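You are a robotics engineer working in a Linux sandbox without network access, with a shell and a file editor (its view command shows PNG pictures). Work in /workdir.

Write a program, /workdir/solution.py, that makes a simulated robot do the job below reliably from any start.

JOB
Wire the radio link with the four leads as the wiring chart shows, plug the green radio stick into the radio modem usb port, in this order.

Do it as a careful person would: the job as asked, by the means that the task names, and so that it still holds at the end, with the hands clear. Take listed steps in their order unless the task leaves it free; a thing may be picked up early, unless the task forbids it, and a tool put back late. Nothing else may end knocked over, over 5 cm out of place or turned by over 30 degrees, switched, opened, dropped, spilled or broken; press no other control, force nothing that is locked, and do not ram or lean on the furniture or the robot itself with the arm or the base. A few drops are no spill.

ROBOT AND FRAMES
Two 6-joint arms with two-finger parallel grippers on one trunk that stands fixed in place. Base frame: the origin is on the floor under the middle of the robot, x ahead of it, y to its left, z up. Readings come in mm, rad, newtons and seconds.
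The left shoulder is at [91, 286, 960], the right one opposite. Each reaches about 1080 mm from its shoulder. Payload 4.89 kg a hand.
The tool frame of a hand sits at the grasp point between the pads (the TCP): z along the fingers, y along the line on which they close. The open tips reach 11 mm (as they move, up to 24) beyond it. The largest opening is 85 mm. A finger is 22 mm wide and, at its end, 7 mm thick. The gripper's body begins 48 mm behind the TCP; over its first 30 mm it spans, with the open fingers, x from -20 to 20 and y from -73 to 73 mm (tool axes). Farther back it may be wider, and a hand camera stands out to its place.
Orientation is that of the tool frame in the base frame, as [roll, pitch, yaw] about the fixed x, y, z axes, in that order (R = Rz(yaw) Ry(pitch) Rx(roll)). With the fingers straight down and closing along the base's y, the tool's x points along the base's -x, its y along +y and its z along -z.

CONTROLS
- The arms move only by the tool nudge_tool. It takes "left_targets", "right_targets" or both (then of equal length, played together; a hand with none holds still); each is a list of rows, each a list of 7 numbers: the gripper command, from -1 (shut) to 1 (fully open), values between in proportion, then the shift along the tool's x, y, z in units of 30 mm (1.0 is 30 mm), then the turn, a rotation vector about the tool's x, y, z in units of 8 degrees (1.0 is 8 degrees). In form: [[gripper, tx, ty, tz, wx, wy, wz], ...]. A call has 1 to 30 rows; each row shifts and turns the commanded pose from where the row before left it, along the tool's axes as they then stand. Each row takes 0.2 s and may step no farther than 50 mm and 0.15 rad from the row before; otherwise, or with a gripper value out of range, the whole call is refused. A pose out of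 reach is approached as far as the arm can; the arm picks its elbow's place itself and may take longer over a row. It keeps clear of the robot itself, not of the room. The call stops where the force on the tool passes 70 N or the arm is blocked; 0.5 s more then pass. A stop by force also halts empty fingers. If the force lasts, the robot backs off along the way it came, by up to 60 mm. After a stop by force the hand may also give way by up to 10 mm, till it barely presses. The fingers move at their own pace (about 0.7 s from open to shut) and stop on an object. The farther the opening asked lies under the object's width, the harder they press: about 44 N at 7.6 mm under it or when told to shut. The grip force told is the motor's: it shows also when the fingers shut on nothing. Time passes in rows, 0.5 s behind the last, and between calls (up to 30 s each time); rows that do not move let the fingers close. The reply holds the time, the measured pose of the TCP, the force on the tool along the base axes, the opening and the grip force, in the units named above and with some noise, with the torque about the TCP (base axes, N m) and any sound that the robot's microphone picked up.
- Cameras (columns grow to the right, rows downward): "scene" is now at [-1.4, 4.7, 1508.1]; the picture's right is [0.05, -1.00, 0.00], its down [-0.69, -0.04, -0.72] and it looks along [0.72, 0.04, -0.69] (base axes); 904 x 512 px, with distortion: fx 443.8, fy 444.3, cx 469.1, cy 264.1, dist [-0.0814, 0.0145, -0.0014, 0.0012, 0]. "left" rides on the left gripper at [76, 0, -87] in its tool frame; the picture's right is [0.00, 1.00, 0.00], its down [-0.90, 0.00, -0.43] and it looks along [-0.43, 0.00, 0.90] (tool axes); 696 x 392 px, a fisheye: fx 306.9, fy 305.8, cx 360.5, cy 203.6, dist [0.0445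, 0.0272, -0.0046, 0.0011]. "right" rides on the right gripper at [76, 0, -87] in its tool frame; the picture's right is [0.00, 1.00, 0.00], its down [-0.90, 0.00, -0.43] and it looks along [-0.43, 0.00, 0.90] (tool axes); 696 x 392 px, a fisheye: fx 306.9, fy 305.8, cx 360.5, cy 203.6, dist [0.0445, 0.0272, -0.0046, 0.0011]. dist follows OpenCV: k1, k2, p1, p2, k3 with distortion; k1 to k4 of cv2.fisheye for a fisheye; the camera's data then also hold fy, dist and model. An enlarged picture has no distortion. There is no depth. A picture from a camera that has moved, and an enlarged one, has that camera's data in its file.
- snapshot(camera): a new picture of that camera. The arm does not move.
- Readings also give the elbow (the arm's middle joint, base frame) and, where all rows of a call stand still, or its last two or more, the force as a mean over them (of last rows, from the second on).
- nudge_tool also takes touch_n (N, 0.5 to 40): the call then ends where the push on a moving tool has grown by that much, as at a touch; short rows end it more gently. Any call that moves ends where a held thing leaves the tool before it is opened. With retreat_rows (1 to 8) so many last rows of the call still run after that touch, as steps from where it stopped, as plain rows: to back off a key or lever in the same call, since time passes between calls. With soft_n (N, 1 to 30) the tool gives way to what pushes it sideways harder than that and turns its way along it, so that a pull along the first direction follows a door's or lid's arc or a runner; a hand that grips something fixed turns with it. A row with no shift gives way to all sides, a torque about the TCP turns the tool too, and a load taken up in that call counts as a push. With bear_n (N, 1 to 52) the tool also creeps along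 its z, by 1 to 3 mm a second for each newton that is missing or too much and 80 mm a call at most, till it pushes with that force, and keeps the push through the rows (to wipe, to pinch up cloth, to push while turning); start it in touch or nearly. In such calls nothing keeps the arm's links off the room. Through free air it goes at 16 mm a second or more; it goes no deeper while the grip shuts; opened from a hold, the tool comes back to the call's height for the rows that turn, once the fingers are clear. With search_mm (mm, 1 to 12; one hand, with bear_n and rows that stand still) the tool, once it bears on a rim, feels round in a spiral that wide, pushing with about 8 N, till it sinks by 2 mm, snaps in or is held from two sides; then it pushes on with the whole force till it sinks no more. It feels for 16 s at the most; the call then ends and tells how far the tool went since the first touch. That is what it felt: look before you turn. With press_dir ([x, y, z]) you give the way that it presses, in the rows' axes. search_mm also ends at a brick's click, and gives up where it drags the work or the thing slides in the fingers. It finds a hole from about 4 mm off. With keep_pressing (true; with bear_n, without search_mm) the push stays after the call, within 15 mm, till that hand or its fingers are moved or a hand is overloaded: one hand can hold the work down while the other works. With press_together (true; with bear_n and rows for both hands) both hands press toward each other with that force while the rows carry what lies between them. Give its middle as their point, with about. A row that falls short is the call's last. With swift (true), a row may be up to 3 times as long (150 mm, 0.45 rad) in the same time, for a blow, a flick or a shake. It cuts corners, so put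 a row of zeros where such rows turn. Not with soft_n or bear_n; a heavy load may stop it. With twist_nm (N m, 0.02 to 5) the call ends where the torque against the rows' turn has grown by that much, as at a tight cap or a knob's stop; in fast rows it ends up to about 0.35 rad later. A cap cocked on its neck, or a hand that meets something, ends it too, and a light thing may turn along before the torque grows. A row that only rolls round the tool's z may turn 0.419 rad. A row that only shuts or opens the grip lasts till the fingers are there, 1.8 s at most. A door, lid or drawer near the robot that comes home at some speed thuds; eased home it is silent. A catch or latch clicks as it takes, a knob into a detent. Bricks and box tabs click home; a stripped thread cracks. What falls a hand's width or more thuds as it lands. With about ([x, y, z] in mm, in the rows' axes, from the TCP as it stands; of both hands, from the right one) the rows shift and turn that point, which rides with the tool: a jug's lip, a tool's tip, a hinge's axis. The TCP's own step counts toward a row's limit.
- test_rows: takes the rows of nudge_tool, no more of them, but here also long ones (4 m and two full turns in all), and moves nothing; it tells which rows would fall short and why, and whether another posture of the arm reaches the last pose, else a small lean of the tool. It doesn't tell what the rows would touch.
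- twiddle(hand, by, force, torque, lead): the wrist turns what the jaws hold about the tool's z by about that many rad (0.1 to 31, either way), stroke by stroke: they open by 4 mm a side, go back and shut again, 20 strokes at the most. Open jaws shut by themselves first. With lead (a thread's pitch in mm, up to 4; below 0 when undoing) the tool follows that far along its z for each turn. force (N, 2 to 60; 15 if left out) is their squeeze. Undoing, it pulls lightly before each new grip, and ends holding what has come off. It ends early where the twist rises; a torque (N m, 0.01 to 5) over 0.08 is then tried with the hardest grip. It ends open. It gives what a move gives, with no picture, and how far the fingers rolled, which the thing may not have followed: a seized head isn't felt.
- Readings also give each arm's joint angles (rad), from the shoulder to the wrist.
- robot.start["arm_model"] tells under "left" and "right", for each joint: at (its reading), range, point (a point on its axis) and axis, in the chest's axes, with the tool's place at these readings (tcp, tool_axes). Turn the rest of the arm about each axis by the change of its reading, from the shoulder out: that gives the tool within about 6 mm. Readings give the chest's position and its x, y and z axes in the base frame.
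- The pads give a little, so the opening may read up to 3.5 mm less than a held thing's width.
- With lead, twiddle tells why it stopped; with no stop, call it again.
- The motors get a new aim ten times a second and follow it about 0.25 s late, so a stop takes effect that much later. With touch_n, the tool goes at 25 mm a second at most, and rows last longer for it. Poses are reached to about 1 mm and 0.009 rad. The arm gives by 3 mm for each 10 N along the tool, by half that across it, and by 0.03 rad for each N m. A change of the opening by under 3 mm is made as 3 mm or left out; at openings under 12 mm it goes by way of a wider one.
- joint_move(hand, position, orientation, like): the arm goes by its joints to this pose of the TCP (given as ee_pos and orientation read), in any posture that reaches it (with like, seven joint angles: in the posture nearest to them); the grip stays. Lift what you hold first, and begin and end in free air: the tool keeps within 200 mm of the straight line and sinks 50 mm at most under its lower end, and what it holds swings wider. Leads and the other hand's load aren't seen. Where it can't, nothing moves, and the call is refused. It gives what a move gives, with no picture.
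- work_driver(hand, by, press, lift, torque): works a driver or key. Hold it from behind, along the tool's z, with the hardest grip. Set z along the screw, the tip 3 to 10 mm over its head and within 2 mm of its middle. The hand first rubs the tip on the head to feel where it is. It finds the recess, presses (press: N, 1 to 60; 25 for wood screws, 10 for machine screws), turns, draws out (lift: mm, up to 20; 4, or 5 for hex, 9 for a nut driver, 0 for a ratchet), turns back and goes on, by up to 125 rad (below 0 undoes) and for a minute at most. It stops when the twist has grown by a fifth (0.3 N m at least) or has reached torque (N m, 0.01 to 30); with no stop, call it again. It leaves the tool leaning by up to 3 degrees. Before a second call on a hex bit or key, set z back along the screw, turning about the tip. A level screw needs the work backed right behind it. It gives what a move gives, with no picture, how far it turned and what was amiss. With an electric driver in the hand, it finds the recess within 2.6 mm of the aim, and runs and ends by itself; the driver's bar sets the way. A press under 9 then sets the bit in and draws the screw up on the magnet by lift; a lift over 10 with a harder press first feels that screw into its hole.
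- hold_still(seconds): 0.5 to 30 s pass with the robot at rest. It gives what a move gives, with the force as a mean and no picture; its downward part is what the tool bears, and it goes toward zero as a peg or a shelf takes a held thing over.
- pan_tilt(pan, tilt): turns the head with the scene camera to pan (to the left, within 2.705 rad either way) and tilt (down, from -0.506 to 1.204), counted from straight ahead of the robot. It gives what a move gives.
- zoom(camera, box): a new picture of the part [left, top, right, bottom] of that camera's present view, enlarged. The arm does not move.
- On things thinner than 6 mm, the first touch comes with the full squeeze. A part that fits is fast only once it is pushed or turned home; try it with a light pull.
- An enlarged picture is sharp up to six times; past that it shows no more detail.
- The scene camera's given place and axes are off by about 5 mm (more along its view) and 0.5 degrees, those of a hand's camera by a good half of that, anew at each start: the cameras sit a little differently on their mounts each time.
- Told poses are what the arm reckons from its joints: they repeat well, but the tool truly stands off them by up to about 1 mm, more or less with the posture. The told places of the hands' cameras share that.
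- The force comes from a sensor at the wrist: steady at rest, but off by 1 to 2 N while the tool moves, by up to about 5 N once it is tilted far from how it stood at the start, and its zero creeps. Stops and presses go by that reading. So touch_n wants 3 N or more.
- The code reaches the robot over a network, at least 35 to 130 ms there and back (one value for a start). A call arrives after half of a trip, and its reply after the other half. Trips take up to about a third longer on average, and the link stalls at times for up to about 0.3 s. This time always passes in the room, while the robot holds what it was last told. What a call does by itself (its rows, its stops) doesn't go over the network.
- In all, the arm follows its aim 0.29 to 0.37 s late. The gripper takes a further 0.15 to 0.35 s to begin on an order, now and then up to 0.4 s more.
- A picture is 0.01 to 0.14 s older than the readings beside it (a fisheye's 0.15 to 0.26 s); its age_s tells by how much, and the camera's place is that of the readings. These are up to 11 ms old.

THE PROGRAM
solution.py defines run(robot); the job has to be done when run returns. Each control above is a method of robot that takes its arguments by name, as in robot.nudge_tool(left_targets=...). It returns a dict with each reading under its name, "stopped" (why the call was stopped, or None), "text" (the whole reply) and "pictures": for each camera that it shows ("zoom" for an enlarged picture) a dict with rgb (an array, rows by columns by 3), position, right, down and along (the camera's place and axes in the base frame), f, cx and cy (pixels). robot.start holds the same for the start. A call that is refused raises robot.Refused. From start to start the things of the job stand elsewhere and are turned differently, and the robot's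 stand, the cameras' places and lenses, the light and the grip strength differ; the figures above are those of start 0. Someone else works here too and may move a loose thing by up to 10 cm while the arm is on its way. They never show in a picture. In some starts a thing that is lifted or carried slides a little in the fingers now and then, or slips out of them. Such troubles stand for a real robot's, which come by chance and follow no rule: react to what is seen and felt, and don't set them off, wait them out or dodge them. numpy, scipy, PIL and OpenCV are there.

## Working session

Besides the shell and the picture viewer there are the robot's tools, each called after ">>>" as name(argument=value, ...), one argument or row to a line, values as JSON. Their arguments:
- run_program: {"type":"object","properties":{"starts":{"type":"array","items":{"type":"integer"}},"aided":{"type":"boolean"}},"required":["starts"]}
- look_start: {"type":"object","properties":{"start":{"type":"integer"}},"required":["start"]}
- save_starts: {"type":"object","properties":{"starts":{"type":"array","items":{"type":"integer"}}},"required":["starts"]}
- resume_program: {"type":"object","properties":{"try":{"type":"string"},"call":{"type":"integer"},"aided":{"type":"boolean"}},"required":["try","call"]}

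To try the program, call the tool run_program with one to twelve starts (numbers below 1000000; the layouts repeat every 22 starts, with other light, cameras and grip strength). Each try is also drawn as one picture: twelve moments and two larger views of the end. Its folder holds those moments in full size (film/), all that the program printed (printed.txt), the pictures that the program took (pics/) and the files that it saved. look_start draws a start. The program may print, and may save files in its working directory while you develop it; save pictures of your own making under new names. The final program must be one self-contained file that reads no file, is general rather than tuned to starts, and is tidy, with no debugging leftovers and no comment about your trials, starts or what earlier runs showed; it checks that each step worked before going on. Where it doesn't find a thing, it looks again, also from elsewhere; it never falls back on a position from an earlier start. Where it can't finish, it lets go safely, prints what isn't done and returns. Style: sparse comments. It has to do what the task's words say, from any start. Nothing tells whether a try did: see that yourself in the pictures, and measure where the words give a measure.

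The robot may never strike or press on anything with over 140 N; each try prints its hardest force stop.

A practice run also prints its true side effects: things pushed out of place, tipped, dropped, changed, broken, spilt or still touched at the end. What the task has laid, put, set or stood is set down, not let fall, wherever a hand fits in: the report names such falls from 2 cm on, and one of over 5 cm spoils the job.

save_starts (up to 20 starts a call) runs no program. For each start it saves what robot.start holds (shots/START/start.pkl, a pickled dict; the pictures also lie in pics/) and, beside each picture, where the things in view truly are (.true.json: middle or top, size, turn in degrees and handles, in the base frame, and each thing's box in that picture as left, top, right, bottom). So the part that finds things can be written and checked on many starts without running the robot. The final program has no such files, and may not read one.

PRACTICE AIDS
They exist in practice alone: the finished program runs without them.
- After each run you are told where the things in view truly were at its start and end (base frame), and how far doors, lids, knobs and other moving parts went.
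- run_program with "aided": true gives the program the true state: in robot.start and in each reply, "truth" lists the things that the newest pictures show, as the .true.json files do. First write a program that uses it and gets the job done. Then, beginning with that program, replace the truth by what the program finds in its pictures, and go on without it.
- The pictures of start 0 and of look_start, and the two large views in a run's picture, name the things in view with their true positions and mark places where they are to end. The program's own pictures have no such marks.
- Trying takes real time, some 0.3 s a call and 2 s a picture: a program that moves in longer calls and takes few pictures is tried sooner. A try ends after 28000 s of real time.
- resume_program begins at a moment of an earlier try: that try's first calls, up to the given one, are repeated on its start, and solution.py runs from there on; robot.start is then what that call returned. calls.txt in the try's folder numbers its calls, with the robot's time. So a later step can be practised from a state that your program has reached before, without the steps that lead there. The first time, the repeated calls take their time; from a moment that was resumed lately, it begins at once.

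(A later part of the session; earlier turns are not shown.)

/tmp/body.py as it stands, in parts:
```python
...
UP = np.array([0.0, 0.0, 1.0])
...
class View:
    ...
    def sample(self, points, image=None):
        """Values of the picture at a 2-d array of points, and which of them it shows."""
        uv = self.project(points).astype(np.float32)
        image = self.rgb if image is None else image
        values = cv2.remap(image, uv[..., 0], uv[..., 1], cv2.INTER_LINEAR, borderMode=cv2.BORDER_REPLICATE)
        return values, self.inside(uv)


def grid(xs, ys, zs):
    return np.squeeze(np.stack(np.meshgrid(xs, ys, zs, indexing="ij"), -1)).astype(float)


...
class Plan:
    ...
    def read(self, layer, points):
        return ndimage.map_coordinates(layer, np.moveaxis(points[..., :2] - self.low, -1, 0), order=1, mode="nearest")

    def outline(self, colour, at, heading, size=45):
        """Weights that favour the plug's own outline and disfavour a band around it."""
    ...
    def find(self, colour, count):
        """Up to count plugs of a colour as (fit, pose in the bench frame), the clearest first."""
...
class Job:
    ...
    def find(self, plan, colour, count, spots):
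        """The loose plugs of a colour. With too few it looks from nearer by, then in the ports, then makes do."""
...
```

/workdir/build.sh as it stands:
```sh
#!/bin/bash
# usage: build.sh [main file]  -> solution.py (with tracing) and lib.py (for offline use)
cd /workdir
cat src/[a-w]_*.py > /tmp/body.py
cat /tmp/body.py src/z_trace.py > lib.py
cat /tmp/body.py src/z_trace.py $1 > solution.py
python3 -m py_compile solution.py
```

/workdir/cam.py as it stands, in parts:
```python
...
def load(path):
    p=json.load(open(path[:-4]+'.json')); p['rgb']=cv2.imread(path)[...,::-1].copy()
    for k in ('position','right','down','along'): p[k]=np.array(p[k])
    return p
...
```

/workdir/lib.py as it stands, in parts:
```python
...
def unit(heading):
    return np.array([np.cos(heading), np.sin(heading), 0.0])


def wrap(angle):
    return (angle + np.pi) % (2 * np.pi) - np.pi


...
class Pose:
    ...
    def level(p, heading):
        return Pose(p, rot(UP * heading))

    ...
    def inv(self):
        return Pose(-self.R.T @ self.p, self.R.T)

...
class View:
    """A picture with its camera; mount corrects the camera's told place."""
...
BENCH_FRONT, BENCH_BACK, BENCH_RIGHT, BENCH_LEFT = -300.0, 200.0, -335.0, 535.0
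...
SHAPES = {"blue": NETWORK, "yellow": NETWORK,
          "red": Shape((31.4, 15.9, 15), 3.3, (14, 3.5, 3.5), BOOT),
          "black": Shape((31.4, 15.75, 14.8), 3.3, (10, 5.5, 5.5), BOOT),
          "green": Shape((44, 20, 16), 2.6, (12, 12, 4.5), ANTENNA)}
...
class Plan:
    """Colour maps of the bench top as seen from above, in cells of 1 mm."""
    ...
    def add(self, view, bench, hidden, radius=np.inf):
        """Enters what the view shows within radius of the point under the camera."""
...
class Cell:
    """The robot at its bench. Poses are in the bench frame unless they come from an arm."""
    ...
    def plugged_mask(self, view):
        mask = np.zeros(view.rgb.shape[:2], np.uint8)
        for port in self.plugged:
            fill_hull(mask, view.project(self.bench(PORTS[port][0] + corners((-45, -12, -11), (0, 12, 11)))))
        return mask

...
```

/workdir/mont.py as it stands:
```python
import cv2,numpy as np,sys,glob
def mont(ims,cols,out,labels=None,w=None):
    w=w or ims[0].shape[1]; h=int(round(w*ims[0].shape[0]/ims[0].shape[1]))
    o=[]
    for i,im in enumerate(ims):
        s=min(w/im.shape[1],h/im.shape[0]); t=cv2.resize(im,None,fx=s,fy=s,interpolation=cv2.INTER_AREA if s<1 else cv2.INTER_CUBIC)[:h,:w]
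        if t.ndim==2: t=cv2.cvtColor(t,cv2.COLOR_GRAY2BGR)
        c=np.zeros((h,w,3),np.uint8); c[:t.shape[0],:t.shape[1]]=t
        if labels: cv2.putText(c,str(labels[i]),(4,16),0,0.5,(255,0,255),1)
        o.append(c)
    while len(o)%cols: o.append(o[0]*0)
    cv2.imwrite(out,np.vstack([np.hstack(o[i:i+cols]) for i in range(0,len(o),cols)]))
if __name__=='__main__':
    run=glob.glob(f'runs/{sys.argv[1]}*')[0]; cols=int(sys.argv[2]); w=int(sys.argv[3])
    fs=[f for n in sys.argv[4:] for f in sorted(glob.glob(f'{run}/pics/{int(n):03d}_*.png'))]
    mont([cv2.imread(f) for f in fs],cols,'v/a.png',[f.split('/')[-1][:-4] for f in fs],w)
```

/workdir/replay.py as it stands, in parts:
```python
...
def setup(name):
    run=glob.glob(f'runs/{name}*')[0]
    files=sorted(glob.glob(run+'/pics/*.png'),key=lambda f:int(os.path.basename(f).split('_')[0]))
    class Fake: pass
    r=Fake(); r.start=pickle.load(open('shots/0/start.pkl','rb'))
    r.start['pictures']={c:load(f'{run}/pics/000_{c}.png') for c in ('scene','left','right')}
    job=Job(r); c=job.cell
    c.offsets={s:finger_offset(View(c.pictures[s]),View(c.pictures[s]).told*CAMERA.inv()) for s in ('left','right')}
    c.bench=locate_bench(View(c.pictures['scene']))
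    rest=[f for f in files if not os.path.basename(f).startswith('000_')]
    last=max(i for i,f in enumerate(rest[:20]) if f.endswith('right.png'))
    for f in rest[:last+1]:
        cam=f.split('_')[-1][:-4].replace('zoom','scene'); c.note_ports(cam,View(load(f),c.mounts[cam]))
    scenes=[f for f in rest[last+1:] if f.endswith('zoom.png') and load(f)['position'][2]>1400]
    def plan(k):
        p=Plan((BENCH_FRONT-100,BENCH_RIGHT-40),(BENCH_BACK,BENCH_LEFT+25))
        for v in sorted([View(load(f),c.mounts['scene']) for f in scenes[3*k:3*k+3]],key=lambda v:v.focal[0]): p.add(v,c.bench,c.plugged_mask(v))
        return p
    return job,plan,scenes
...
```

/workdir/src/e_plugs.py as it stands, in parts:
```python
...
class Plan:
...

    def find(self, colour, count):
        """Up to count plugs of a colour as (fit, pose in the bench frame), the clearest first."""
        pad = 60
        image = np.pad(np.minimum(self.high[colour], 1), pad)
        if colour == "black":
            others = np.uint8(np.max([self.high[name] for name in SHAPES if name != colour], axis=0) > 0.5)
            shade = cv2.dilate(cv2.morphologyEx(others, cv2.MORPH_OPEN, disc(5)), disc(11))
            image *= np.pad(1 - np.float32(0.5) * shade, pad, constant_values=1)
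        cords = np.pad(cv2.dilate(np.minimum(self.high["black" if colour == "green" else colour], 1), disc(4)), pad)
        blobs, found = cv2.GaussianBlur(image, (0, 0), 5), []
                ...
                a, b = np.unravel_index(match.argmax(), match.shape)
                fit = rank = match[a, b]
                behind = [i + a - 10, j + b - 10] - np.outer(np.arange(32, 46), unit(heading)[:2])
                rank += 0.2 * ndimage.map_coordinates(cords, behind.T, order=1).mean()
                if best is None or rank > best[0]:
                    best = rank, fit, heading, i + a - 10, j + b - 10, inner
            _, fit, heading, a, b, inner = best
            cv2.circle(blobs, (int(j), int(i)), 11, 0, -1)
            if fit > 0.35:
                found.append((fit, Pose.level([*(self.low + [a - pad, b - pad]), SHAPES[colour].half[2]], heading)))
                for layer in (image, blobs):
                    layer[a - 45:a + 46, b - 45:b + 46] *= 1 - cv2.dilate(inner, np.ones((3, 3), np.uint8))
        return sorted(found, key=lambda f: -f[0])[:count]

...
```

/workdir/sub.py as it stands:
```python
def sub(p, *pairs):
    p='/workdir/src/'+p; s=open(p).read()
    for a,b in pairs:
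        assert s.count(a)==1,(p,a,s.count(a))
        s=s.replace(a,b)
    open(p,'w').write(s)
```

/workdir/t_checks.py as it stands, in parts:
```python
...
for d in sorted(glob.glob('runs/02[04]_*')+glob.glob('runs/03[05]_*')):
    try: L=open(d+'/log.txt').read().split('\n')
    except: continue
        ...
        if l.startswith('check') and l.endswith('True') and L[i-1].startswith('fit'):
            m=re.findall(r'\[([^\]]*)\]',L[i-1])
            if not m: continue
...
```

```bash
cd /workdir; cat > /tmp/t.py <<'E'
from replay import *
job,plan,scenes=setup('037_start66'); ims=[]
for k in (0,1,2,6,7):
    p=plan(k); print(k,[(round(float(f),2),q.p[:2].round().tolist(),round(np.degrees(q.heading))) for f,q in p.find('black',4)],'green',[(round(float(f),2),q.p[:2].round().tolist(),round(np.degrees(q.heading))) for f,q in p.find('green',1)])
p=plan(6)
im=np.zeros(p.source.shape+(3,),np.uint8)
for view in p.views:
    v,ok=view.sample(job.cell.bench(p.points+UP*7.5)); im[ok]=v[ok]
f=lambda a: np.ascontiguousarray(a[::-1,::-1][:,:420])
g=lambda a: cv2.cvtColor(np.uint8(np.clip(a,0,1)*255),cv2.COLOR_GRAY2BGR)
cv2.imwrite('v/a.png',np.hstack([np.clip(f(im[...,::-1])*1.6,0,255).astype(np.uint8),f(g(p.high['black'])),f(g(p.high['green']))]))
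E
PYTHONPATH=. python3 /tmp/t.py
```

```text
Traceback (most recent call last):
  File "/tmp/t.py", line 1, in <module>
    from replay import *
  File "/workdir/replay.py", line 3, in <module>
    import lib; from lib import *
    ^^^^^^^^^^
  File "/workdir/lib.py", line 6, in <module>
    import cv2
ModuleNotFoundError: No module named 'cv2'
```

View /workdir/v/a.png

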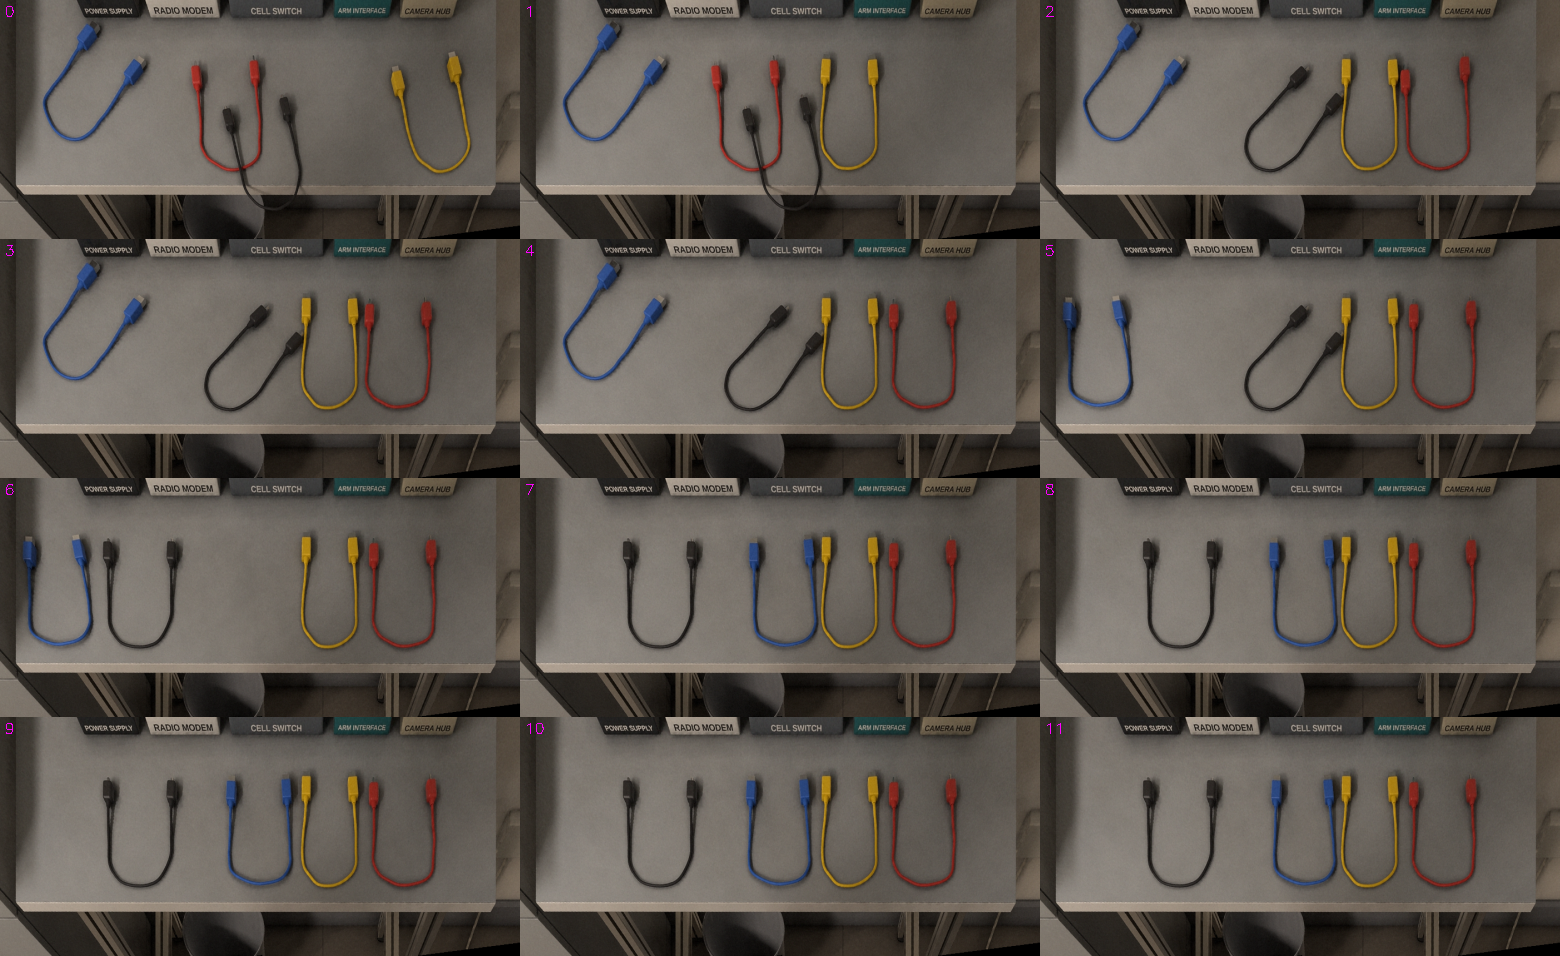

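```bash
cd /workdir; cp /tmp/t.py t_tmp.py; python3 t_tmp.py
```

```text
0 [(0.67, [-173.0, 43.0], 20), (0.59, [-191.0, 146.0], 10), (0.59, [86.0, 474.0], -170), (0.57, [-280.0, 122.0], -160)] green []
1 [(0.65, [-173.0, 43.0], 20), (0.6, [84.0, 473.0], -170), (0.58, [-230.0, 29.0], 10), (0.57, [-281.0, 122.0], -160)] green []
2 [(0.84, [-115.0, 93.0], -50), (0.8, [-163.0, 30.0], -40), (0.61, [85.0, 473.0], -170), (0.42, [-159.0, 137.0], -40)] green []
6 [(0.61, [85.0, 473.0], -170), (0.55, [-110.0, 249.0], 0), (0.54, [-112.0, 358.0], -10), (0.54, [-171.0, 360.0], 0)] green []
7 [(0.6, [86.0, 474.0], -170), (0.56, [-110.0, 249.0], 0), (0.54, [-110.0, 362.0], 0)] green []
```

View /workdir/v/a.png

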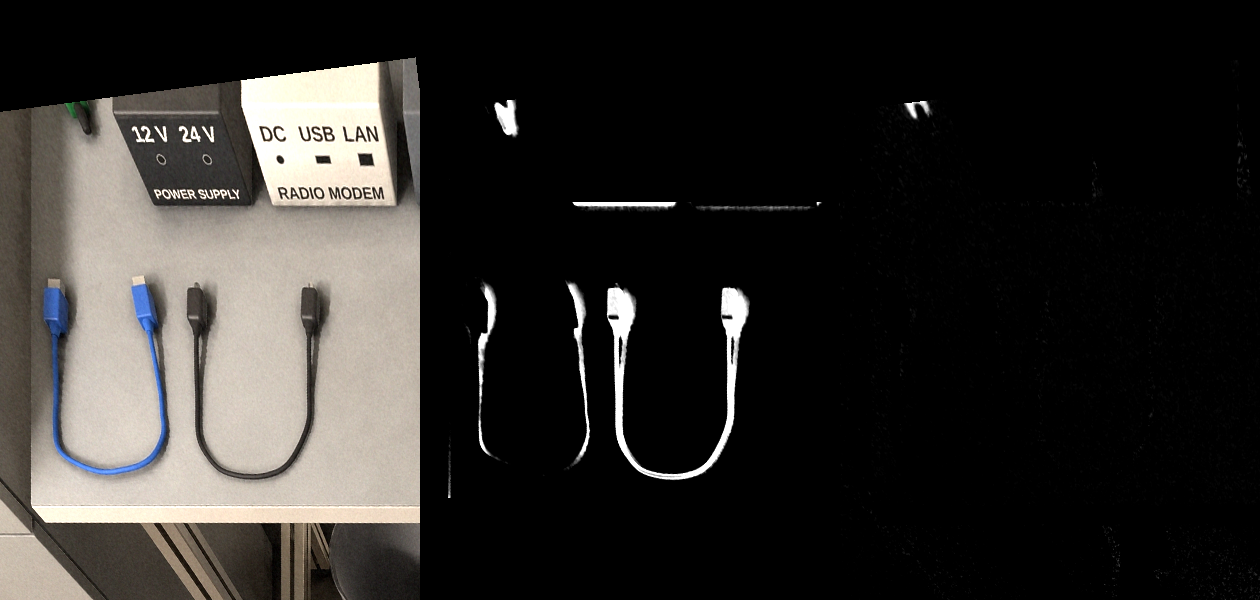

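```bash
cd /workdir; nproc; free -g | head -2; cat > t_calib.py <<'E'
# caches, for every run, the calibration and the scene zooms of its overviews
from replay import *
from multiprocessing import Pool
def one(d):
    try:
        job,plan,scenes=setup(os.path.basename(d)+'/' if 0 else os.path.basename(d)+'$')
    except Exception as e: return d,None
    return d,(job.cell.bench.p,job.cell.bench.heading,job.cell.mounts,scenes)
if __name__=='__main__':
    old=pickle.load(open('calib.pkl','rb')) if os.path.exists('calib.pkl') else {}
    ds=[d for r in sys.argv[1:] for d in sorted(glob.glob(f'runs/{r}_*')) if not old.get(d)]
    with Pool(4) as p: old.update(dict(p.map(one,ds)))
    pickle.dump(old,open('calib.pkl','wb')); print(len(old),[d for d,v in old.items() if not v])
E
sed -i "s|run=glob.glob(f'runs/{name}\*')\[0\]|run='runs/'+name[:-1] if name.endswith('\$') else glob.glob(f'runs/{name}*')[0]|" replay.py; grep -n "run=" replay.py; export OMP_NUM_THREADS=1 OPENBLAS_NUM_THREADS=1; time python3 t_calib.py 020 024 030 035 037; cat shots/0/pics/000_scene.true.json | head -c 900
```

```text
2
               total        used        free      shared  buff/cache   available
Mem:               3           0           3           0           0           3
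6:    run='runs/'+name[:-1] if name.endswith('$') else glob.glob(f'runs/{name}*')[0]
56 []
{"time_s": 0.0, "things": [{"name": "blue network lead", "centre": [738.0, 422.0, 743.0], "corners": [[772.0, 332.0, 747.0], [834.0, 415.0, 747.0], [733.0, 480.0, 742.0], [676.0, 421.0, 742.0]], "top_z": 747.0, "box": [296, 246, 359, 294]}, {"name": "blue network plug", "centre": [855.0, 400.0, 747.0], "size": [16.0, 15.0, 55.0], "yaw": -127.0, "tilt": 90, "foot_top_z": [740.0, 755.0], "box": [332, 234, 352, 247]}, {"name": "blue network plug", "centre": [792.0, 317.0, 747.0], "size": [16.0, 15.0, 55.0], "yaw": -127.0, "tilt": 90, "foot_top_z": [740.0, 755.0], "box": [358, 252, 377, 266]}, {"name": "red trigger lead", "centre": [682.0, 144.0, 743.0], "corners": [[636.0, 102.0, 742.0], [767.0, 99.0, 747.0], [758.0, 202.0, 747.0], [639.0, 183.0, 742.0]], "top_z": 747.0, "box": [405, 271, 454, 319]}, {"name": "red trigger plug", "centre": [783.0, 205.0, 747.0], "size": [16.0, 15.0, 56.0], "
real	5m20.307s
user	10m9.809s
sys	0m12.918s
```

```bash
cd /workdir; cat > t_black.py <<'E'
# black plug detection over recorded overviews: margin between true and false candidates
import os,sys,glob,pickle,json,re; os.environ['OFFLINE']='0'
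import lib; from lib import *
from cam import load
from multiprocessing import Pool
C=pickle.load(open('calib.pkl','rb'))
def cases():
    out=[]
    for d,(bp,bh,mounts,scenes) in C.items():
        bench=Pose.level(bp,bh); lay=int(d.split('start')[1])%22; sh=SHAPES['black']
        T=[t for t in json.load(open(f'shots/{lay}/pics/000_scene.true.json'))['things'] if t['name']=='black power plug']
        tr=[bench.inv()*Pose.level(np.array(t['centre'])-unit(np.radians(t['yaw']+90))*(sh.tip+sh.end)/2,np.radians(t['yaw']+90)) for t in T]
        if len(tr)==2: out.append((d,0,{},[np.r_[p.p[:2],np.degrees(p.heading)] for p in tr]))
        if d.endswith('037_start66'):
            out+=[(d,1,{},out[-1][3]),(d,2,{},[[-115,93,-50],[-163,30,-40]]),(d,6,{},[[-110,252,0],[-110,363,0]]),(d,7,{},[[-110,252,0],[-110,363,0]])]
        if os.path.exists(d+'/log.txt'):
            n=f=0; last=None
            for l in open(d+'/log.txt'):
                if l.startswith('overview'): n+=1
                if l.startswith('found black'): f+=1; last=[np.array(m.split(),float) for m in re.findall(r'\[([^\]]*)\]',l)]
                if l.startswith('taking black') and n==f and last:
                    out.append((d,n-1,{} if len(last)==2 else {'24V':'black'},last)); last=None
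    return out
def plan_of(d,k,plugged):
    bp,bh,mounts,scenes=C[d]; c=Cell.__new__(Cell); c.bench=Pose.level(bp,bh); c.plugged=plugged
    p=Plan((BENCH_FRONT-100,BENCH_RIGHT-40),(BENCH_BACK,BENCH_LEFT+25))
    for v in sorted([View(load(f),mounts['scene']) for f in scenes[3*k:3*k+3]],key=lambda v:v.focal[0]): p.add(v,c.bench,c.plugged_mask(v))
    p.bench=c.bench
    return p
def one(case):
    d,k,plugged,truth=case; p=plan_of(d,k,plugged); F=(p.candidates if hasattr(p,'candidates') else p.find)('black',5)
    good=[max([f for f,q in F if np.linalg.norm(q.p[:2]-t[:2])<12 and abs(wrap(q.heading-np.radians(t[2])))<0.6],default=0) for t in truth]
    bad=max([(f,q.p[:2].round().tolist()) for f,q in F if all(np.linalg.norm(q.p[:2]-t[:2])>=12 for t in truth)],default=(0,[]))
    off=[min(np.linalg.norm(q.p[:2]-t[:2]) for f,q in F) for t in truth] if F else [99]
    got=p.find('black',len(truth)); ok=len(got)==len(truth) and all(any(f>0.48 and np.linalg.norm(q.p[:2]-t[:2])<12 and abs(wrap(q.heading-np.radians(t[2])))<0.6 for f,q in got) for t in truth)
    return round(float(min(good)-bad[0]),2),d[5:],k,np.round(good,2).tolist(),round(float(bad[0]),2),bad[1],round(float(max(off)),1),ok
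if __name__=='__main__':
    cs=cases(); cs=[c for c in cs if not sys.argv[2:] or any(a in c[0] for a in sys.argv[2:])]
    with Pool(2) as pool: R=sorted(pool.map(one,cs))
    for r in R[:int(sys.argv[1])]: print(*r)
    print(len(R),'median margin',np.median([r[0] for r in R]),'lowest true',sorted(min(r[3]) for r in R)[:10],'wrong',[(r[1],r[2]) for r in R if not r[-1]])
E
export OMP_NUM_THREADS=1 OPENBLAS_NUM_THREADS=1; time python3 t_black.py 24
```

```text
-0.07 037_start66 6 [0.550000011920929, 0.5400000214576721] 0.61 [85.0, 473.0] 5.4 False
-0.06 037_start66 7 [0.5600000023841858, 0.5400000214576721] 0.6 [86.0, 474.0] 3.0 False
-0.04 037_start66 1 [0.5699999928474426, 0.6499999761581421] 0.6 [84.0, 473.0] 5.1 False
-0.03 024_start30 6 [0.550000011920929, 0.5299999713897705] 0.56 [-184.0, 369.0] 0.0 True
-0.02 024_start41 6 [0.6000000238418579, 0.550000011920929] 0.57 [-182.0, 245.0] 0.0 True
-0.02 030_start48 7 [0.5799999833106995, 0.550000011920929] 0.57 [-172.0, 255.0] 0.0 True
0.0 037_start66 0 [0.5899999737739563, 0.6700000166893005] 0.59 [86.0, 474.0] 5.1 True
0.01 030_start48 8 [0.550000011920929] 0.54 [-161.0, 256.0] 0.0 True
0.01 030_start57 7 [0.7200000286102295, 0.5799999833106995] 0.56 [-171.0, 237.0] 0.0 True
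0.01 035_start11 7 [0.5799999833106995, 0.5600000023841858] 0.55 [-178.0, 248.0] 0.0 True
0.01 035_start5 7 [0.6000000238418579, 0.550000011920929] 0.54 [-177.0, 242.0] 0.0 True
0.02 020_start11 6 [0.5899999737739563, 0.5799999833106995] 0.56 [-175.0, 243.0] 1.0 True
0.02 035_start4 7 [0.6000000238418579, 0.5600000023841858] 0.54 [-184.0, 249.0] 0.0 True
0.04 020_start5 7 [0.6000000238418579, 0.5799999833106995] 0.54 [-179.0, 245.0] 1.0 True
0.04 024_start30 7 [0.5600000023841858] 0.51 [-176.0, 250.0] 0.0 True
0.04 030_start49 7 [0.6399999856948853, 0.6100000143051147] 0.57 [84.0, 464.0] 0.0 True
0.04 035_start11 8 [0.5699999928474426] 0.53 [-167.0, 250.0] 0.0 True
0.05 020_start4 6 [0.6000000238418579, 0.5799999833106995] 0.52 [-174.0, 355.0] 1.0 True
0.05 024_start41 7 [0.5699999928474426] 0.52 [-10.0, 467.0] 0.0 True
0.06 020_start11 7 [0.5699999928474426] 0.51 [-176.0, 257.0] 1.0 True
0.06 020_start15 8 [0.7400000095367432, 0.5699999928474426] 0.51 [-142.0, 342.0] 1.0 True
0.06 020_start15 10 [0.5600000023841858] 0.5 [-149.0, 267.0] 2.0 True
0.06 020_start5 8 [0.5699999928474426] 0.51 [84.0, 464.0] 1.4 True
0.06 030_start49 0 [0.6399999856948853, 0.7599999904632568] 0.58 [84.0, 464.0] 4.2 True
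151 median margin 0.16 lowest true [0.5299999713897705, 0.5400000214576721, 0.5400000214576721, 0.5400000214576721, 0.550000011920929, 0.550000011920929, 0.550000011920929, 0.550000011920929, 0.550000011920929, 0.5600000023841858] wrong [('037_start66', 6), ('037_start66', 7), ('037_start66', 1)]
real	4m19.586s
user	7m58.510s
sys	0m33.827s
```

```bash
cd /workdir; cat > t_tmp.py <<'E'
from t_black import *
rows=[];
for d,k in (('037_start66',6),('024_start30',6),('024_start41',6),('030_start57',7),('020_start15',8),('030_start49',0),('037_start68',0)):
    p=plan_of('runs/'+d,k,{}); im=np.zeros(p.source.shape+(3,),np.float32)
    for view in p.views:
        v,ok=view.sample(p.bench(p.points+UP*7.5)); im[ok]=v[ok]
    q=p.find('black',1)[0][1].p if k==0 else [c for c in cases() if c[0].endswith(d) and c[1]==k][0][3][0]
    i,j=np.int32(q[:2]-p.low); crop=im[i-75:i+35,j-28:j+28][::-1,::-1]
    L=np.log(cv2.GaussianBlur(crop,(0,0),0.7).max(-1)+8); bg=np.percentile(L,80); dark=bg-L
    print(d,np.round(dark[35,14:46:2],1).tolist(), 'cord',np.round(dark[90,16:44:2],1).tolist())
    a=np.uint8(np.clip(crop[...,::-1]*200/np.exp(bg),0,255)); b=cv2.applyColorMap(np.uint8(np.clip(dark/1.5,0,1)*255),cv2.COLORMAP_JET)
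    rows.append(np.vstack([cv2.resize(x,None,fx=3.5,fy=3.5,interpolation=cv2.INTER_CUBIC) for x in (a,b)]))
cv2.imwrite('v/a.png',np.hstack(rows))
E
python3 t_tmp.py | sed 's/0000[0-9]*//g; s/\([0-9]\)9999[0-9]*/\1+/g'
```

```text
037_start66 [0.0, 0.1, 0.2, 0.4, 0.8+, 0.8+, 0.8+, 0.8+, 1.0, 1.0, 1.2, 1.2, 1.1, 1.3+, 1.3+, 1.0] cord [-0.0, 0.0, 0.0, 0.1, 0.1, 0.3, 1.0, 1.2+, 1.0, 0.8+, 0.6+, 0.2, 0.1, 0.1]
024_start30 [0.1, 0.3, 0.8, 0.8+, 0.8+, 0.8+, 0.8+, 1.0, 1.1, 1.1, 1.0, 1.3+, 1.1, 1.0, 0.8, 0.6] cord [-0.0, 0.0, 0.0, 0.1, 0.1, 0.5, 1.2, 1.2+, 1.0, 0.8+, 0.5, 0.1, 0.1, 0.0]
024_start41 [0.8+, 0.8+, 0.8+, 0.8+, 0.8+, 1.0, 1.2, 1.2+, 1.2+, 1.3+, 1.2+, 1.5, 1.2, 0.8+, 0.5, 0.2] cord [1.3+, 0.8+, 0.8+, 0.6, 0.1, 0.1, 0.0, -0.0, -0.0, -0.0, -0.0, -0.0, -0.0, -0.0]
030_start57 [0.3, 0.6+, 0.8, 0.8+, 0.8, 0.8+, 0.8+, 0.8+, 0.8+, 0.8+, 1.0, 1.2, 1.0, 1.0, 0.8+, 0.6+] cord [-0.0, -0.0, -0.0, -0.0, -0.0, 0.0, -0.0, -0.0, -0.0, -0.0, 0.0, 0.0, -0.0, 0.0]
020_start15 [0.2, 0.2, 0.5, 0.8+, 0.8+, 0.8+, 0.8+, 0.8+, 0.8+, 0.8+, 1.0, 1.1, 0.8+, 0.8+, 0.8, 0.6+] cord [-0.0, -0.0, -0.0, -0.0, -0.0, -0.0, -0.0, -0.0, 0.0, 0.0, 0.0, 0.0, 0.1, 0.1]
030_start49 [0.2, 0.6, 1.0, 1.0, 1.0, 1.0, 1.0, 1.0, 1.1, 1.0, 0.8, 0.8+, 0.8, 0.6, 0.5, 0.3] cord [0.2, 0.1, 0.0, -0.0, -0.0, -0.0, -0.0, -0.0, -0.0, -0.0, -0.0, -0.0, -0.0, -0.0]
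037_start68 [0.1, 0.2, 0.6+, 0.8+, 0.8+, 0.8+, 1.0, 1.0, 0.8+, 0.8, 0.8, 1.0, 0.8, 0.6+, 0.5, 0.2] cord [0.6+, 1.1, 0.8+, 0.6+, 0.4, 0.1, 0.1, 0.0, 0.0, 0.0, 0.0, 0.0, 0.0, 0.0]
```

View /workdir/v/a.png

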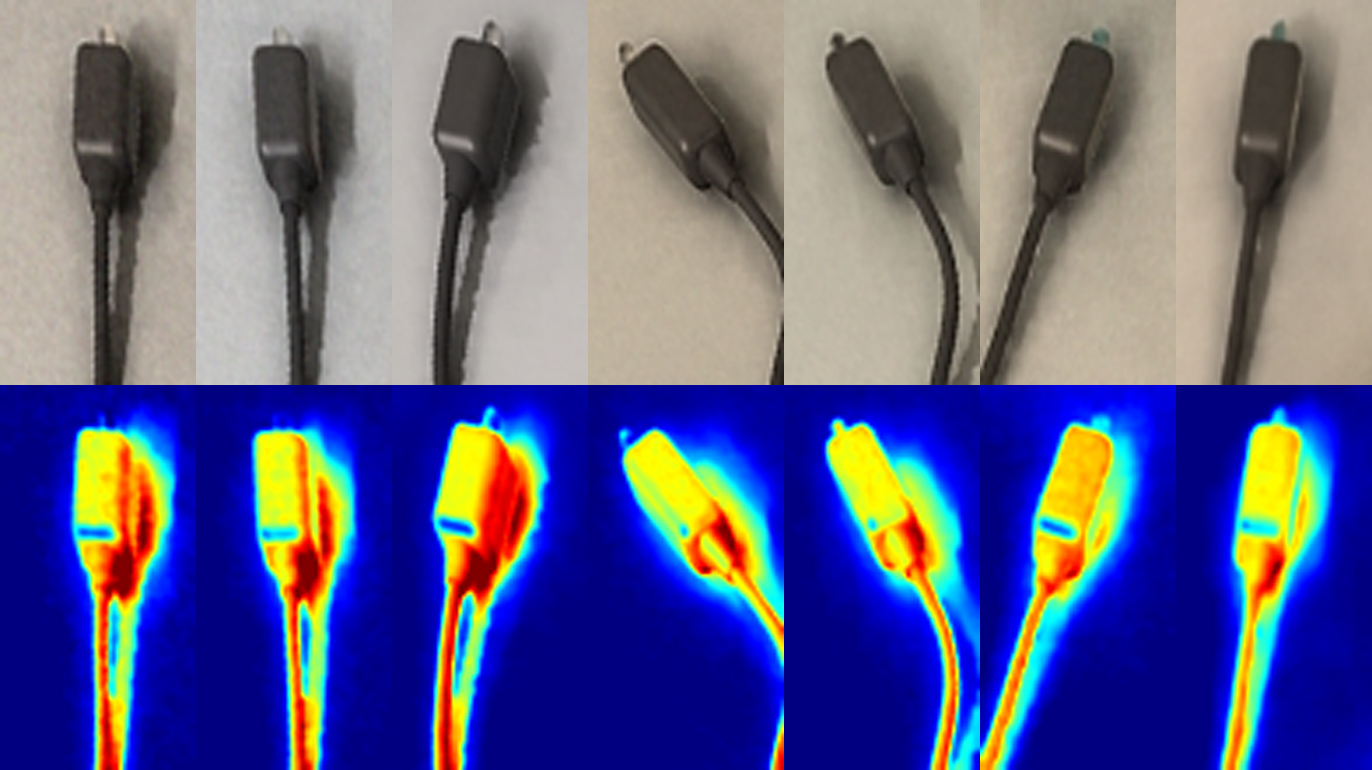

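```bash
cd /workdir; mkdir -p /tmp/plans; cat > t_cache.py <<'E'
from t_black import *
def more():
    out=[]
    for d in C:
        if d[5:8] in ('030','035') and os.path.exists(d+'/log.txt'):
            n=f=0
            for l in open(d+'/log.txt'):
                if l.startswith('overview'): n+=1
                if l.startswith('taking black'): break
                if l.startswith('found black'):
                    f+=1
                    if n==f and n>1: out.append((d,n-1,{},[np.array(m.split(),float) for m in re.findall(r'\[([^\]]*)\]',l)]))
    return out
def save(case):
    d,k,plugged,truth=case; f=f'/tmp/plans/{d[5:]}_{k}.npz'
    if os.path.exists(f): return
    p=plan_of(d,k,plugged); im=np.zeros(p.source.shape+(3,),np.uint8)
    for view in p.views:
        v,ok=view.sample(p.bench(p.points+UP*7.5)); im[ok]=v[ok]
    cv2.imwrite(f[:-3]+'jpg',im[...,::-1])
    np.savez_compressed(f,high=np.uint8(np.array(list(p.high.values()))*190+.5),flat=np.uint8(np.array(list(p.flat.values()))*190+.5),source=p.source.astype(np.int8),eyes=p.eyes,truth=truth)
def cached(f):
    z=np.load(f); p=Plan((BENCH_FRONT-100,BENCH_RIGHT-40),(BENCH_BACK,BENCH_LEFT+25))
    p.high=dict(zip(SHAPES,np.float32(z['high'])/190)); p.flat=dict(zip(SHAPES,np.float32(z['flat'])/190)); p.source=z['source'].astype(int); p.eyes=list(z['eyes'])
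    return p,z['truth']
if __name__=='__main__':
    cs={(c[0],c[1]):c for c in more()+cases()}
    print(len(cs))
    with Pool(2) as pool: pool.map(save,list(cs.values()))
E
export OMP_NUM_THREADS=1 OPENBLAS_NUM_THREADS=1; time python3 t_cache.py; du -sh /tmp/plans
```

```text
290
254M	/tmp/plans
real	8m25.168s
user	15m8.230s
sys	1m10.168s
```

```bash
cd /workdir; cat > t_feat.py <<'E'
from t_cache import *
def feats(f):
    p,truth=cached(f); out=[]; B=np.minimum(p.high['black'],1)
    oth=np.minimum(np.max([p.high[n] for n in SHAPES if n!='black'],axis=0),1)
    for fit,q in p.find('black',6):
        w,inner=p.outline('black',q.p[:2],q.heading); i,j=np.int32(np.round(q.p[:2]-p.low))
        pad=lambda a: np.pad(a,45)[i:i+91,j:j+91]
        core,band=(pad(B)*np.maximum(w,0)).sum(),-(pad(B)*np.minimum(w,0)).sum()
        cov=(pad(oth)*np.maximum(w,0)).sum()
        body=p.read(B,q(grid(np.arange(-13,14),np.arange(-6,7),0)).reshape(-1,3)); bo=p.read(np.maximum(B,oth),q(grid(np.arange(-13,14),np.arange(-6,7),0)).reshape(-1,3))
        ahead=p.read(B,q(grid(np.arange(28,42),np.arange(-10,11),0))).max(1).mean()
        behind=p.read(np.maximum(B,oth),q(grid(-np.arange(32,56),np.arange(-12,13),0))).max(1).mean()
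        true=any(np.linalg.norm(q.p[:2]-t[:2])<12 for t in truth)
        out.append((os.path.basename(f)[:-4],true,q.p[:2].round().tolist(),np.array([fit,core,band,cov,body.mean(),bo.mean(),ahead,behind])))
    return out
if __name__=='__main__':
    with Pool(2) as pool: R=sum(pool.map(feats,sorted(glob.glob('/tmp/plans/*.npz'))),[])
    pickle.dump(R,open('/tmp/feat.pkl','wb')); np.set_printoptions(precision=2,suppress=True,linewidth=150)
    for t in (True,False):
        X=np.array([r[3] for r in R if r[1]==t]); print(t,len(X),'fit core band cov body body+oth ahead behind'); print(np.percentile(X,[0,1,5,50,95,99,100],axis=0))
    for r in sorted([r for r in R if r[1]],key=lambda r:r[3][4])[:8]: print(r)
    for r in sorted([r for r in R if not r[1]],key=lambda r:-r[3][4])[:10]: print(r)
E
export OMP_NUM_THREADS=1 OPENBLAS_NUM_THREADS=1; time python3 t_feat.py
```

```text
True 537 fit core band cov body body+oth ahead behind
[[0.38 0.56 0.02 0.01 0.63 0.63 0.   0.07]
 [0.54 0.62 0.03 0.02 0.7  0.71 0.   0.94]
 [0.56 0.78 0.08 0.02 0.83 0.83 0.   1.  ]
 [0.67 0.92 0.24 0.03 0.92 0.92 0.   1.  ]
 [0.8  0.96 0.38 0.05 0.99 0.99 0.27 1.  ]
 [0.83 0.97 0.41 0.07 1.   1.   1.   1.  ]
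 [0.86 0.97 0.44 0.12 1.   1.   1.   1.  ]]
False 783 fit core band cov body body+oth ahead behind
[[0.35 0.35 0.   0.01 0.38 0.4  0.   0.  ]
 [0.35 0.36 0.   0.01 0.41 0.43 0.   0.  ]
 [0.36 0.4  0.   0.01 0.44 0.45 0.   0.13]
 [0.45 0.48 0.02 0.02 0.6  0.61 1.   1.  ]
 [0.55 0.7  0.13 0.26 0.86 0.97 1.   1.  ]
 [0.58 0.78 0.22 0.28 0.91 0.98 1.   1.  ]
 [0.61 0.94 0.42 0.31 0.98 0.99 1.   1.  ]]
('037_start76_0', True, [-142.0, -69.0], array([0.54, 0.62, 0.08, 0.04, 0.63, 0.63, 0.08, 1.  ], dtype=float32))
('020_start9_0', True, [-153.0, 36.0], array([0.38, 0.62, 0.39, 0.02, 0.67, 0.68, 0.01, 1.  ], dtype=float32))
('035_start9_0', True, [-153.0, 36.0], array([0.38, 0.62, 0.39, 0.02, 0.68, 0.68, 0.01, 1.  ], dtype=float32))
('030_start54_1', True, [-169.0, 390.0], array([0.56, 0.56, 0.03, 0.03, 0.69, 0.7 , 1.  , 1.  ], dtype=float32))
('030_start54_2', True, [-169.0, 390.0], array([0.56, 0.56, 0.03, 0.03, 0.7 , 0.7 , 1.  , 1.  ], dtype=float32))
('030_start54_6', True, [-168.0, 390.0], array([0.56, 0.56, 0.03, 0.03, 0.7 , 0.7 , 1.  , 1.  ], dtype=float32))
('030_start54_3', True, [-168.0, 390.0], array([0.56, 0.57, 0.03, 0.03, 0.7 , 0.71, 1.  , 1.  ], dtype=float32))
('037_start76_0', True, [-108.0, 28.0], array([0.62, 0.72, 0.1 , 0.03, 0.72, 0.72, 0.07, 1.  ], dtype=float32))
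('030_start54_2', False, [-110.0, 390.0], array([0.53, 0.94, 0.41, 0.03, 0.98, 0.98, 0.06, 1.  ], dtype=float32))
('030_start54_1', False, [-110.0, 390.0], array([0.54, 0.94, 0.39, 0.03, 0.98, 0.98, 0.05, 1.  ], dtype=float32))
('030_start54_6', False, [-109.0, 390.0], array([0.53, 0.94, 0.42, 0.03, 0.97, 0.97, 0.07, 1.  ], dtype=float32))
('030_start54_3', False, [-109.0, 390.0], array([0.52, 0.94, 0.42, 0.03, 0.97, 0.97, 0.07, 1.  ], dtype=float32))
('035_start5_8', False, [78.0, 463.0], array([0.52, 0.64, 0.08, 0.22, 0.94, 0.95, 0.  , 0.13], dtype=float32))
('035_start5_1', False, [78.0, 463.0], array([0.52, 0.64, 0.08, 0.22, 0.93, 0.95, 0.  , 0.13], dtype=float32))
('035_start5_0', False, [77.0, 463.0], array([0.52, 0.64, 0.07, 0.2 , 0.93, 0.94, 0.  , 0.18], dtype=float32))
('020_start4_7', False, [1.0, 471.0], array([0.5 , 0.68, 0.12, 0.24, 0.91, 0.97, 0.  , 1.  ], dtype=float32))
('020_start4_6', False, [1.0, 471.0], array([0.5 , 0.68, 0.12, 0.24, 0.91, 0.97, 0.  , 1.  ], dtype=float32))
('030_start48_1', False, [4.0, 471.0], array([0.54, 0.78, 0.12, 0.21, 0.91, 0.98, 0.  , 0.85], dtype=float32))
real	0m52.920s
user	1m42.063s
sys	0m1.221s
```

```bash
cd /workdir; cat > /tmp/e.py <<'E'
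from sub import sub
sub('e_plugs.py',('''            if fit > 0.35:
                found.append((fit, Pose.level([*(self.low + [a - pad, b - pad]), SHAPES[colour].half[2]], heading)))
''','''            if fit > 0.35:
                plug = Pose.level([*(self.low + [a - pad, b - pad]), SHAPES[colour].half[2]], heading)
                found.append((self.black_fit(image[pad:, pad:], plug, fit) if colour == "black" else fit, plug))
'''),
('''    def find(self, colour, count):
''','''    def black_fit(self, image, plug, fit):
        """Shadows are as dark as a black plug, so it also has to be solid, with a cord behind it and none ahead."""
        body, ahead, behind = (np.minimum(self.read(layer, plug(grid(np.arange(*xs), np.arange(-y, y + 1), 0))), 1)
                               for layer, xs, y in ((image, (-13, 14), 6), (self.high["black"], (28, 42), 10),
                                                    (self.high["black"], (-56, -32), 12)))
        return (fit + body.mean()) / 2 - 0.2 * ahead.max(1).mean() - 0.3 * (1 - behind.max(1).mean())

    def find(self, colour, count):
'''))
E
python3 - <<'E'
exec(open('/tmp/e.py').read())
E
./build.sh; cp old/final_037.py solution.py; cat > t_rank.py <<'E'
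from t_cache import *
def one(f):
    p,truth=cached(f); F=p.find('black',6); n=len(truth)
    ok=[any(np.linalg.norm(q.p[:2]-t[:2])<12 and abs(wrap(q.heading-np.radians(t[2])))<0.6 for t in truth) for f_,q in F]
    good=[f_ for (f_,q),o in zip(F,ok) if o][:n]; bad=[(round(float(f_),2),q.p[:2].round().tolist()) for (f_,q),o in zip(F,ok) if not o][:1] or [(0,[])]
    return round(float(min(good+[0]*(len(good)<n))-bad[0][0]),2),os.path.basename(f)[:-4],[round(float(g),2) for g in good],*bad[0]
if __name__=='__main__':
    with Pool(2) as pool: R=sorted(pool.map(one,sorted(glob.glob('/tmp/plans/*.npz'))))
    for r in R[:26]: print(*r)
    print(len(R),np.percentile([r[0] for r in R],[5,25,50]),sorted(min(r[2]+[9]) for r in R)[:10],sorted(r[3] for r in R)[-25:])
E
export OMP_NUM_THREADS=1 OPENBLAS_NUM_THREADS=1; python3 t_rank.py
```

```text
-0.33 030_start54_1 [0.78, 0.42] 0.75 [-110.0, 390.0]
-0.31 030_start54_2 [0.78, 0.43] 0.74 [-110.0, 390.0]
-0.31 030_start54_6 [0.79, 0.43] 0.74 [-109.0, 390.0]
-0.3 030_start54_3 [0.77, 0.43] 0.73 [-109.0, 390.0]
0.02 024_start41_0 [0.82, 0.58] 0.56 [-10.0, 467.0]
0.1 035_start0_2 [0.82, 0.57] 0.47 [-262.0, 394.0]
0.11 037_start66_1 [0.79, 0.74] 0.63 [-281.0, 122.0]
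0.12 030_start48_2 [0.75, 0.71] 0.59 [4.0, 471.0]
0.12 030_start48_3 [0.73, 0.71] 0.59 [4.0, 471.0]
0.13 024_start41_6 [0.77, 0.7] 0.57 [-10.0, 467.0]
0.14 024_start23_0 [0.82, 0.73] 0.59 [-173.0, 162.0]
0.15 020_start4_6 [0.77, 0.74] 0.59 [1.0, 471.0]
0.15 024_start38_0 [0.87, 0.81] 0.66 [-6.0, 445.0]
0.15 030_start48_5 [0.77, 0.74] 0.59 [4.0, 471.0]
0.15 030_start48_6 [0.77, 0.74] 0.59 [4.0, 471.0]
0.15 030_start57_4 [0.82, 0.57] 0.42 [-141.0, 326.0]
0.15 035_start9_1 [0.81, 0.58] 0.43 [-207.0, 33.0]
0.15 037_start66_0 [0.79, 0.76] 0.61 [-280.0, 122.0]
0.16 020_start9_0 [0.81, 0.59] 0.43 [-207.0, 33.0]
0.16 030_start48_7 [0.77, 0.74] 0.58 [4.0, 471.0]
0.16 035_start9_0 [0.81, 0.59] 0.43 [-207.0, 33.0]
0.17 024_start38_9 [0.78, 0.73] 0.56 [-235.0, 465.0]
0.17 024_start41_7 [0.74] 0.57 [-10.0, 467.0]
0.17 030_start48_8 [0.75] 0.58 [4.0, 471.0]
0.17 035_start0_3 [0.82, 0.57] 0.4 [-261.0, 393.0]
0.18 030_start48_4 [0.77, 0.76] 0.58 [4.0, 471.0]
290 [0.15 0.27 0.34] [0.42, 0.43, 0.43, 0.43, 0.57, 0.57, 0.57, 0.57, 0.58, 0.58] [0.56, 0.57, 0.57, 0.58, 0.58, 0.58, 0.58, 0.58, 0.59, 0.59, 0.59, 0.59, 0.59, 0.59, 0.59, 0.59, 0.59, 0.59, 0.61, 0.63, 0.66, 0.73, 0.74, 0.74, 0.75]
```

```bash
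cd /workdir; cat > t_tmp.py <<'E'
from t_cache import *
from mont import mont
ims=[];L=[]
for n,(x,y) in (('030_start54_1',(-140,390)),('024_start41_0',(-10,467)),('024_start41_0',None),('035_start0_2',None),('037_start66_1',(-250,100)),('030_start48_2',(4,471)),('024_start23_0',(-173,162)),('024_start38_0',(-6,445)),('030_start57_4',None),('035_start9_1',None)) if 0 else []: pass
for n,at in (('030_start54_1',(-140,390)),('024_start41_0',(-10,467)),('024_start41_0',None),('035_start0_2',None),('037_start66_1',(-250,100)),('030_start48_2',(4,471)),('024_start23_0',(-173,162)),('024_start38_0',(-6,445)),('030_start57_4',None),('035_start9_1',None)):
    p,truth=cached(f'/tmp/plans/{n}.npz'); F=p.find('black',5); im=cv2.imread(f'/tmp/plans/{n}.jpg')
    if at is None: at=min([f for f in F if any(np.linalg.norm(f[1].p[:2]-t[:2])<12 for t in truth)][:2],key=lambda f:f[0])[1].p[:2]
    im=cv2.resize(np.pad(im,((80,80),(80,80),(0,0))),None,fx=2,fy=2)
    for f,q in F:
        a,b=[tuple(np.int32((q([s,0,0])[:2]-p.low+80)[::-1]*2)) for s in (-15,15)]; cv2.arrowedLine(im,a,b,(255,0,255),1)
    i,j=np.int32(np.array(at)-p.low+80)*2; c=im[i-150:i+150,j-150:j+150][::-1,::-1]; ims.append(np.uint8(np.clip(c*170/np.median(c),0,255))); L.append(n)
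mont(ims,5,'v/a.png',L,300)
E
python3 t_tmp.py
```

```text
(no output)
```

View /workdir/v/a.png

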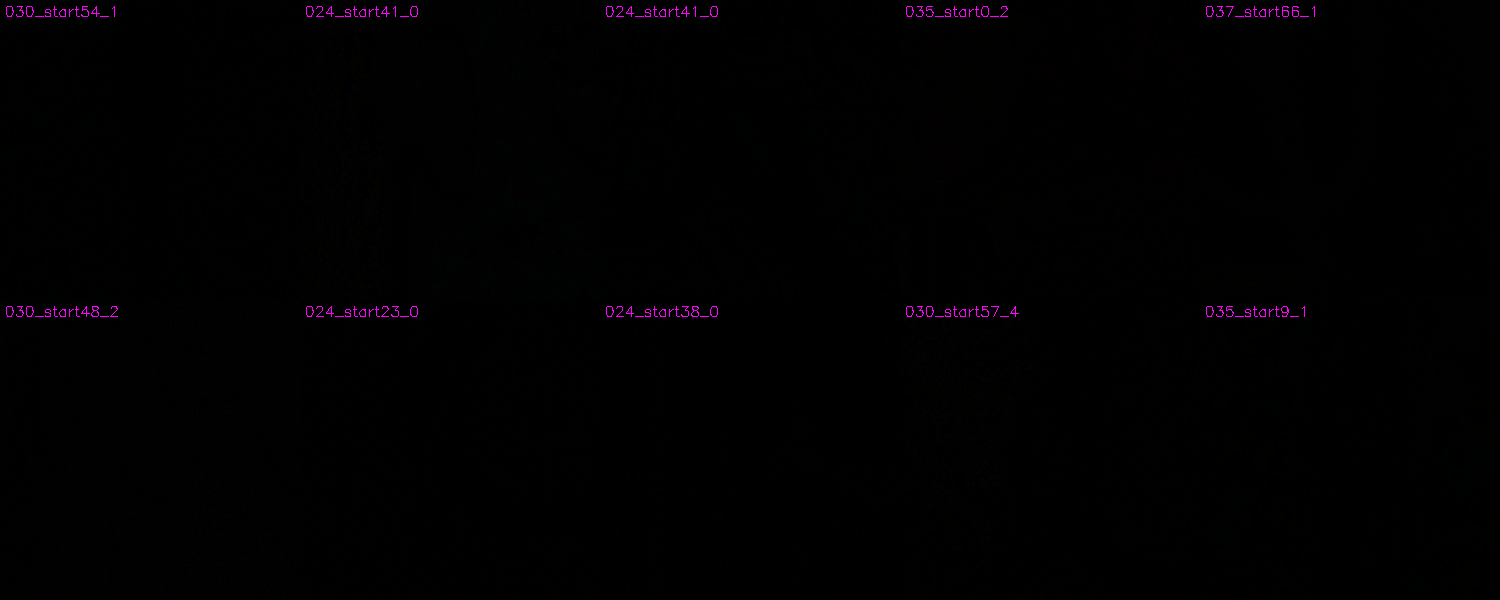

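```bash
cd /workdir; sed -i 's/c\*170\/np.median(c)/c*170.0\/np.median(c)/' t_tmp.py; python3 t_tmp.py
```

```text
(no output)
```

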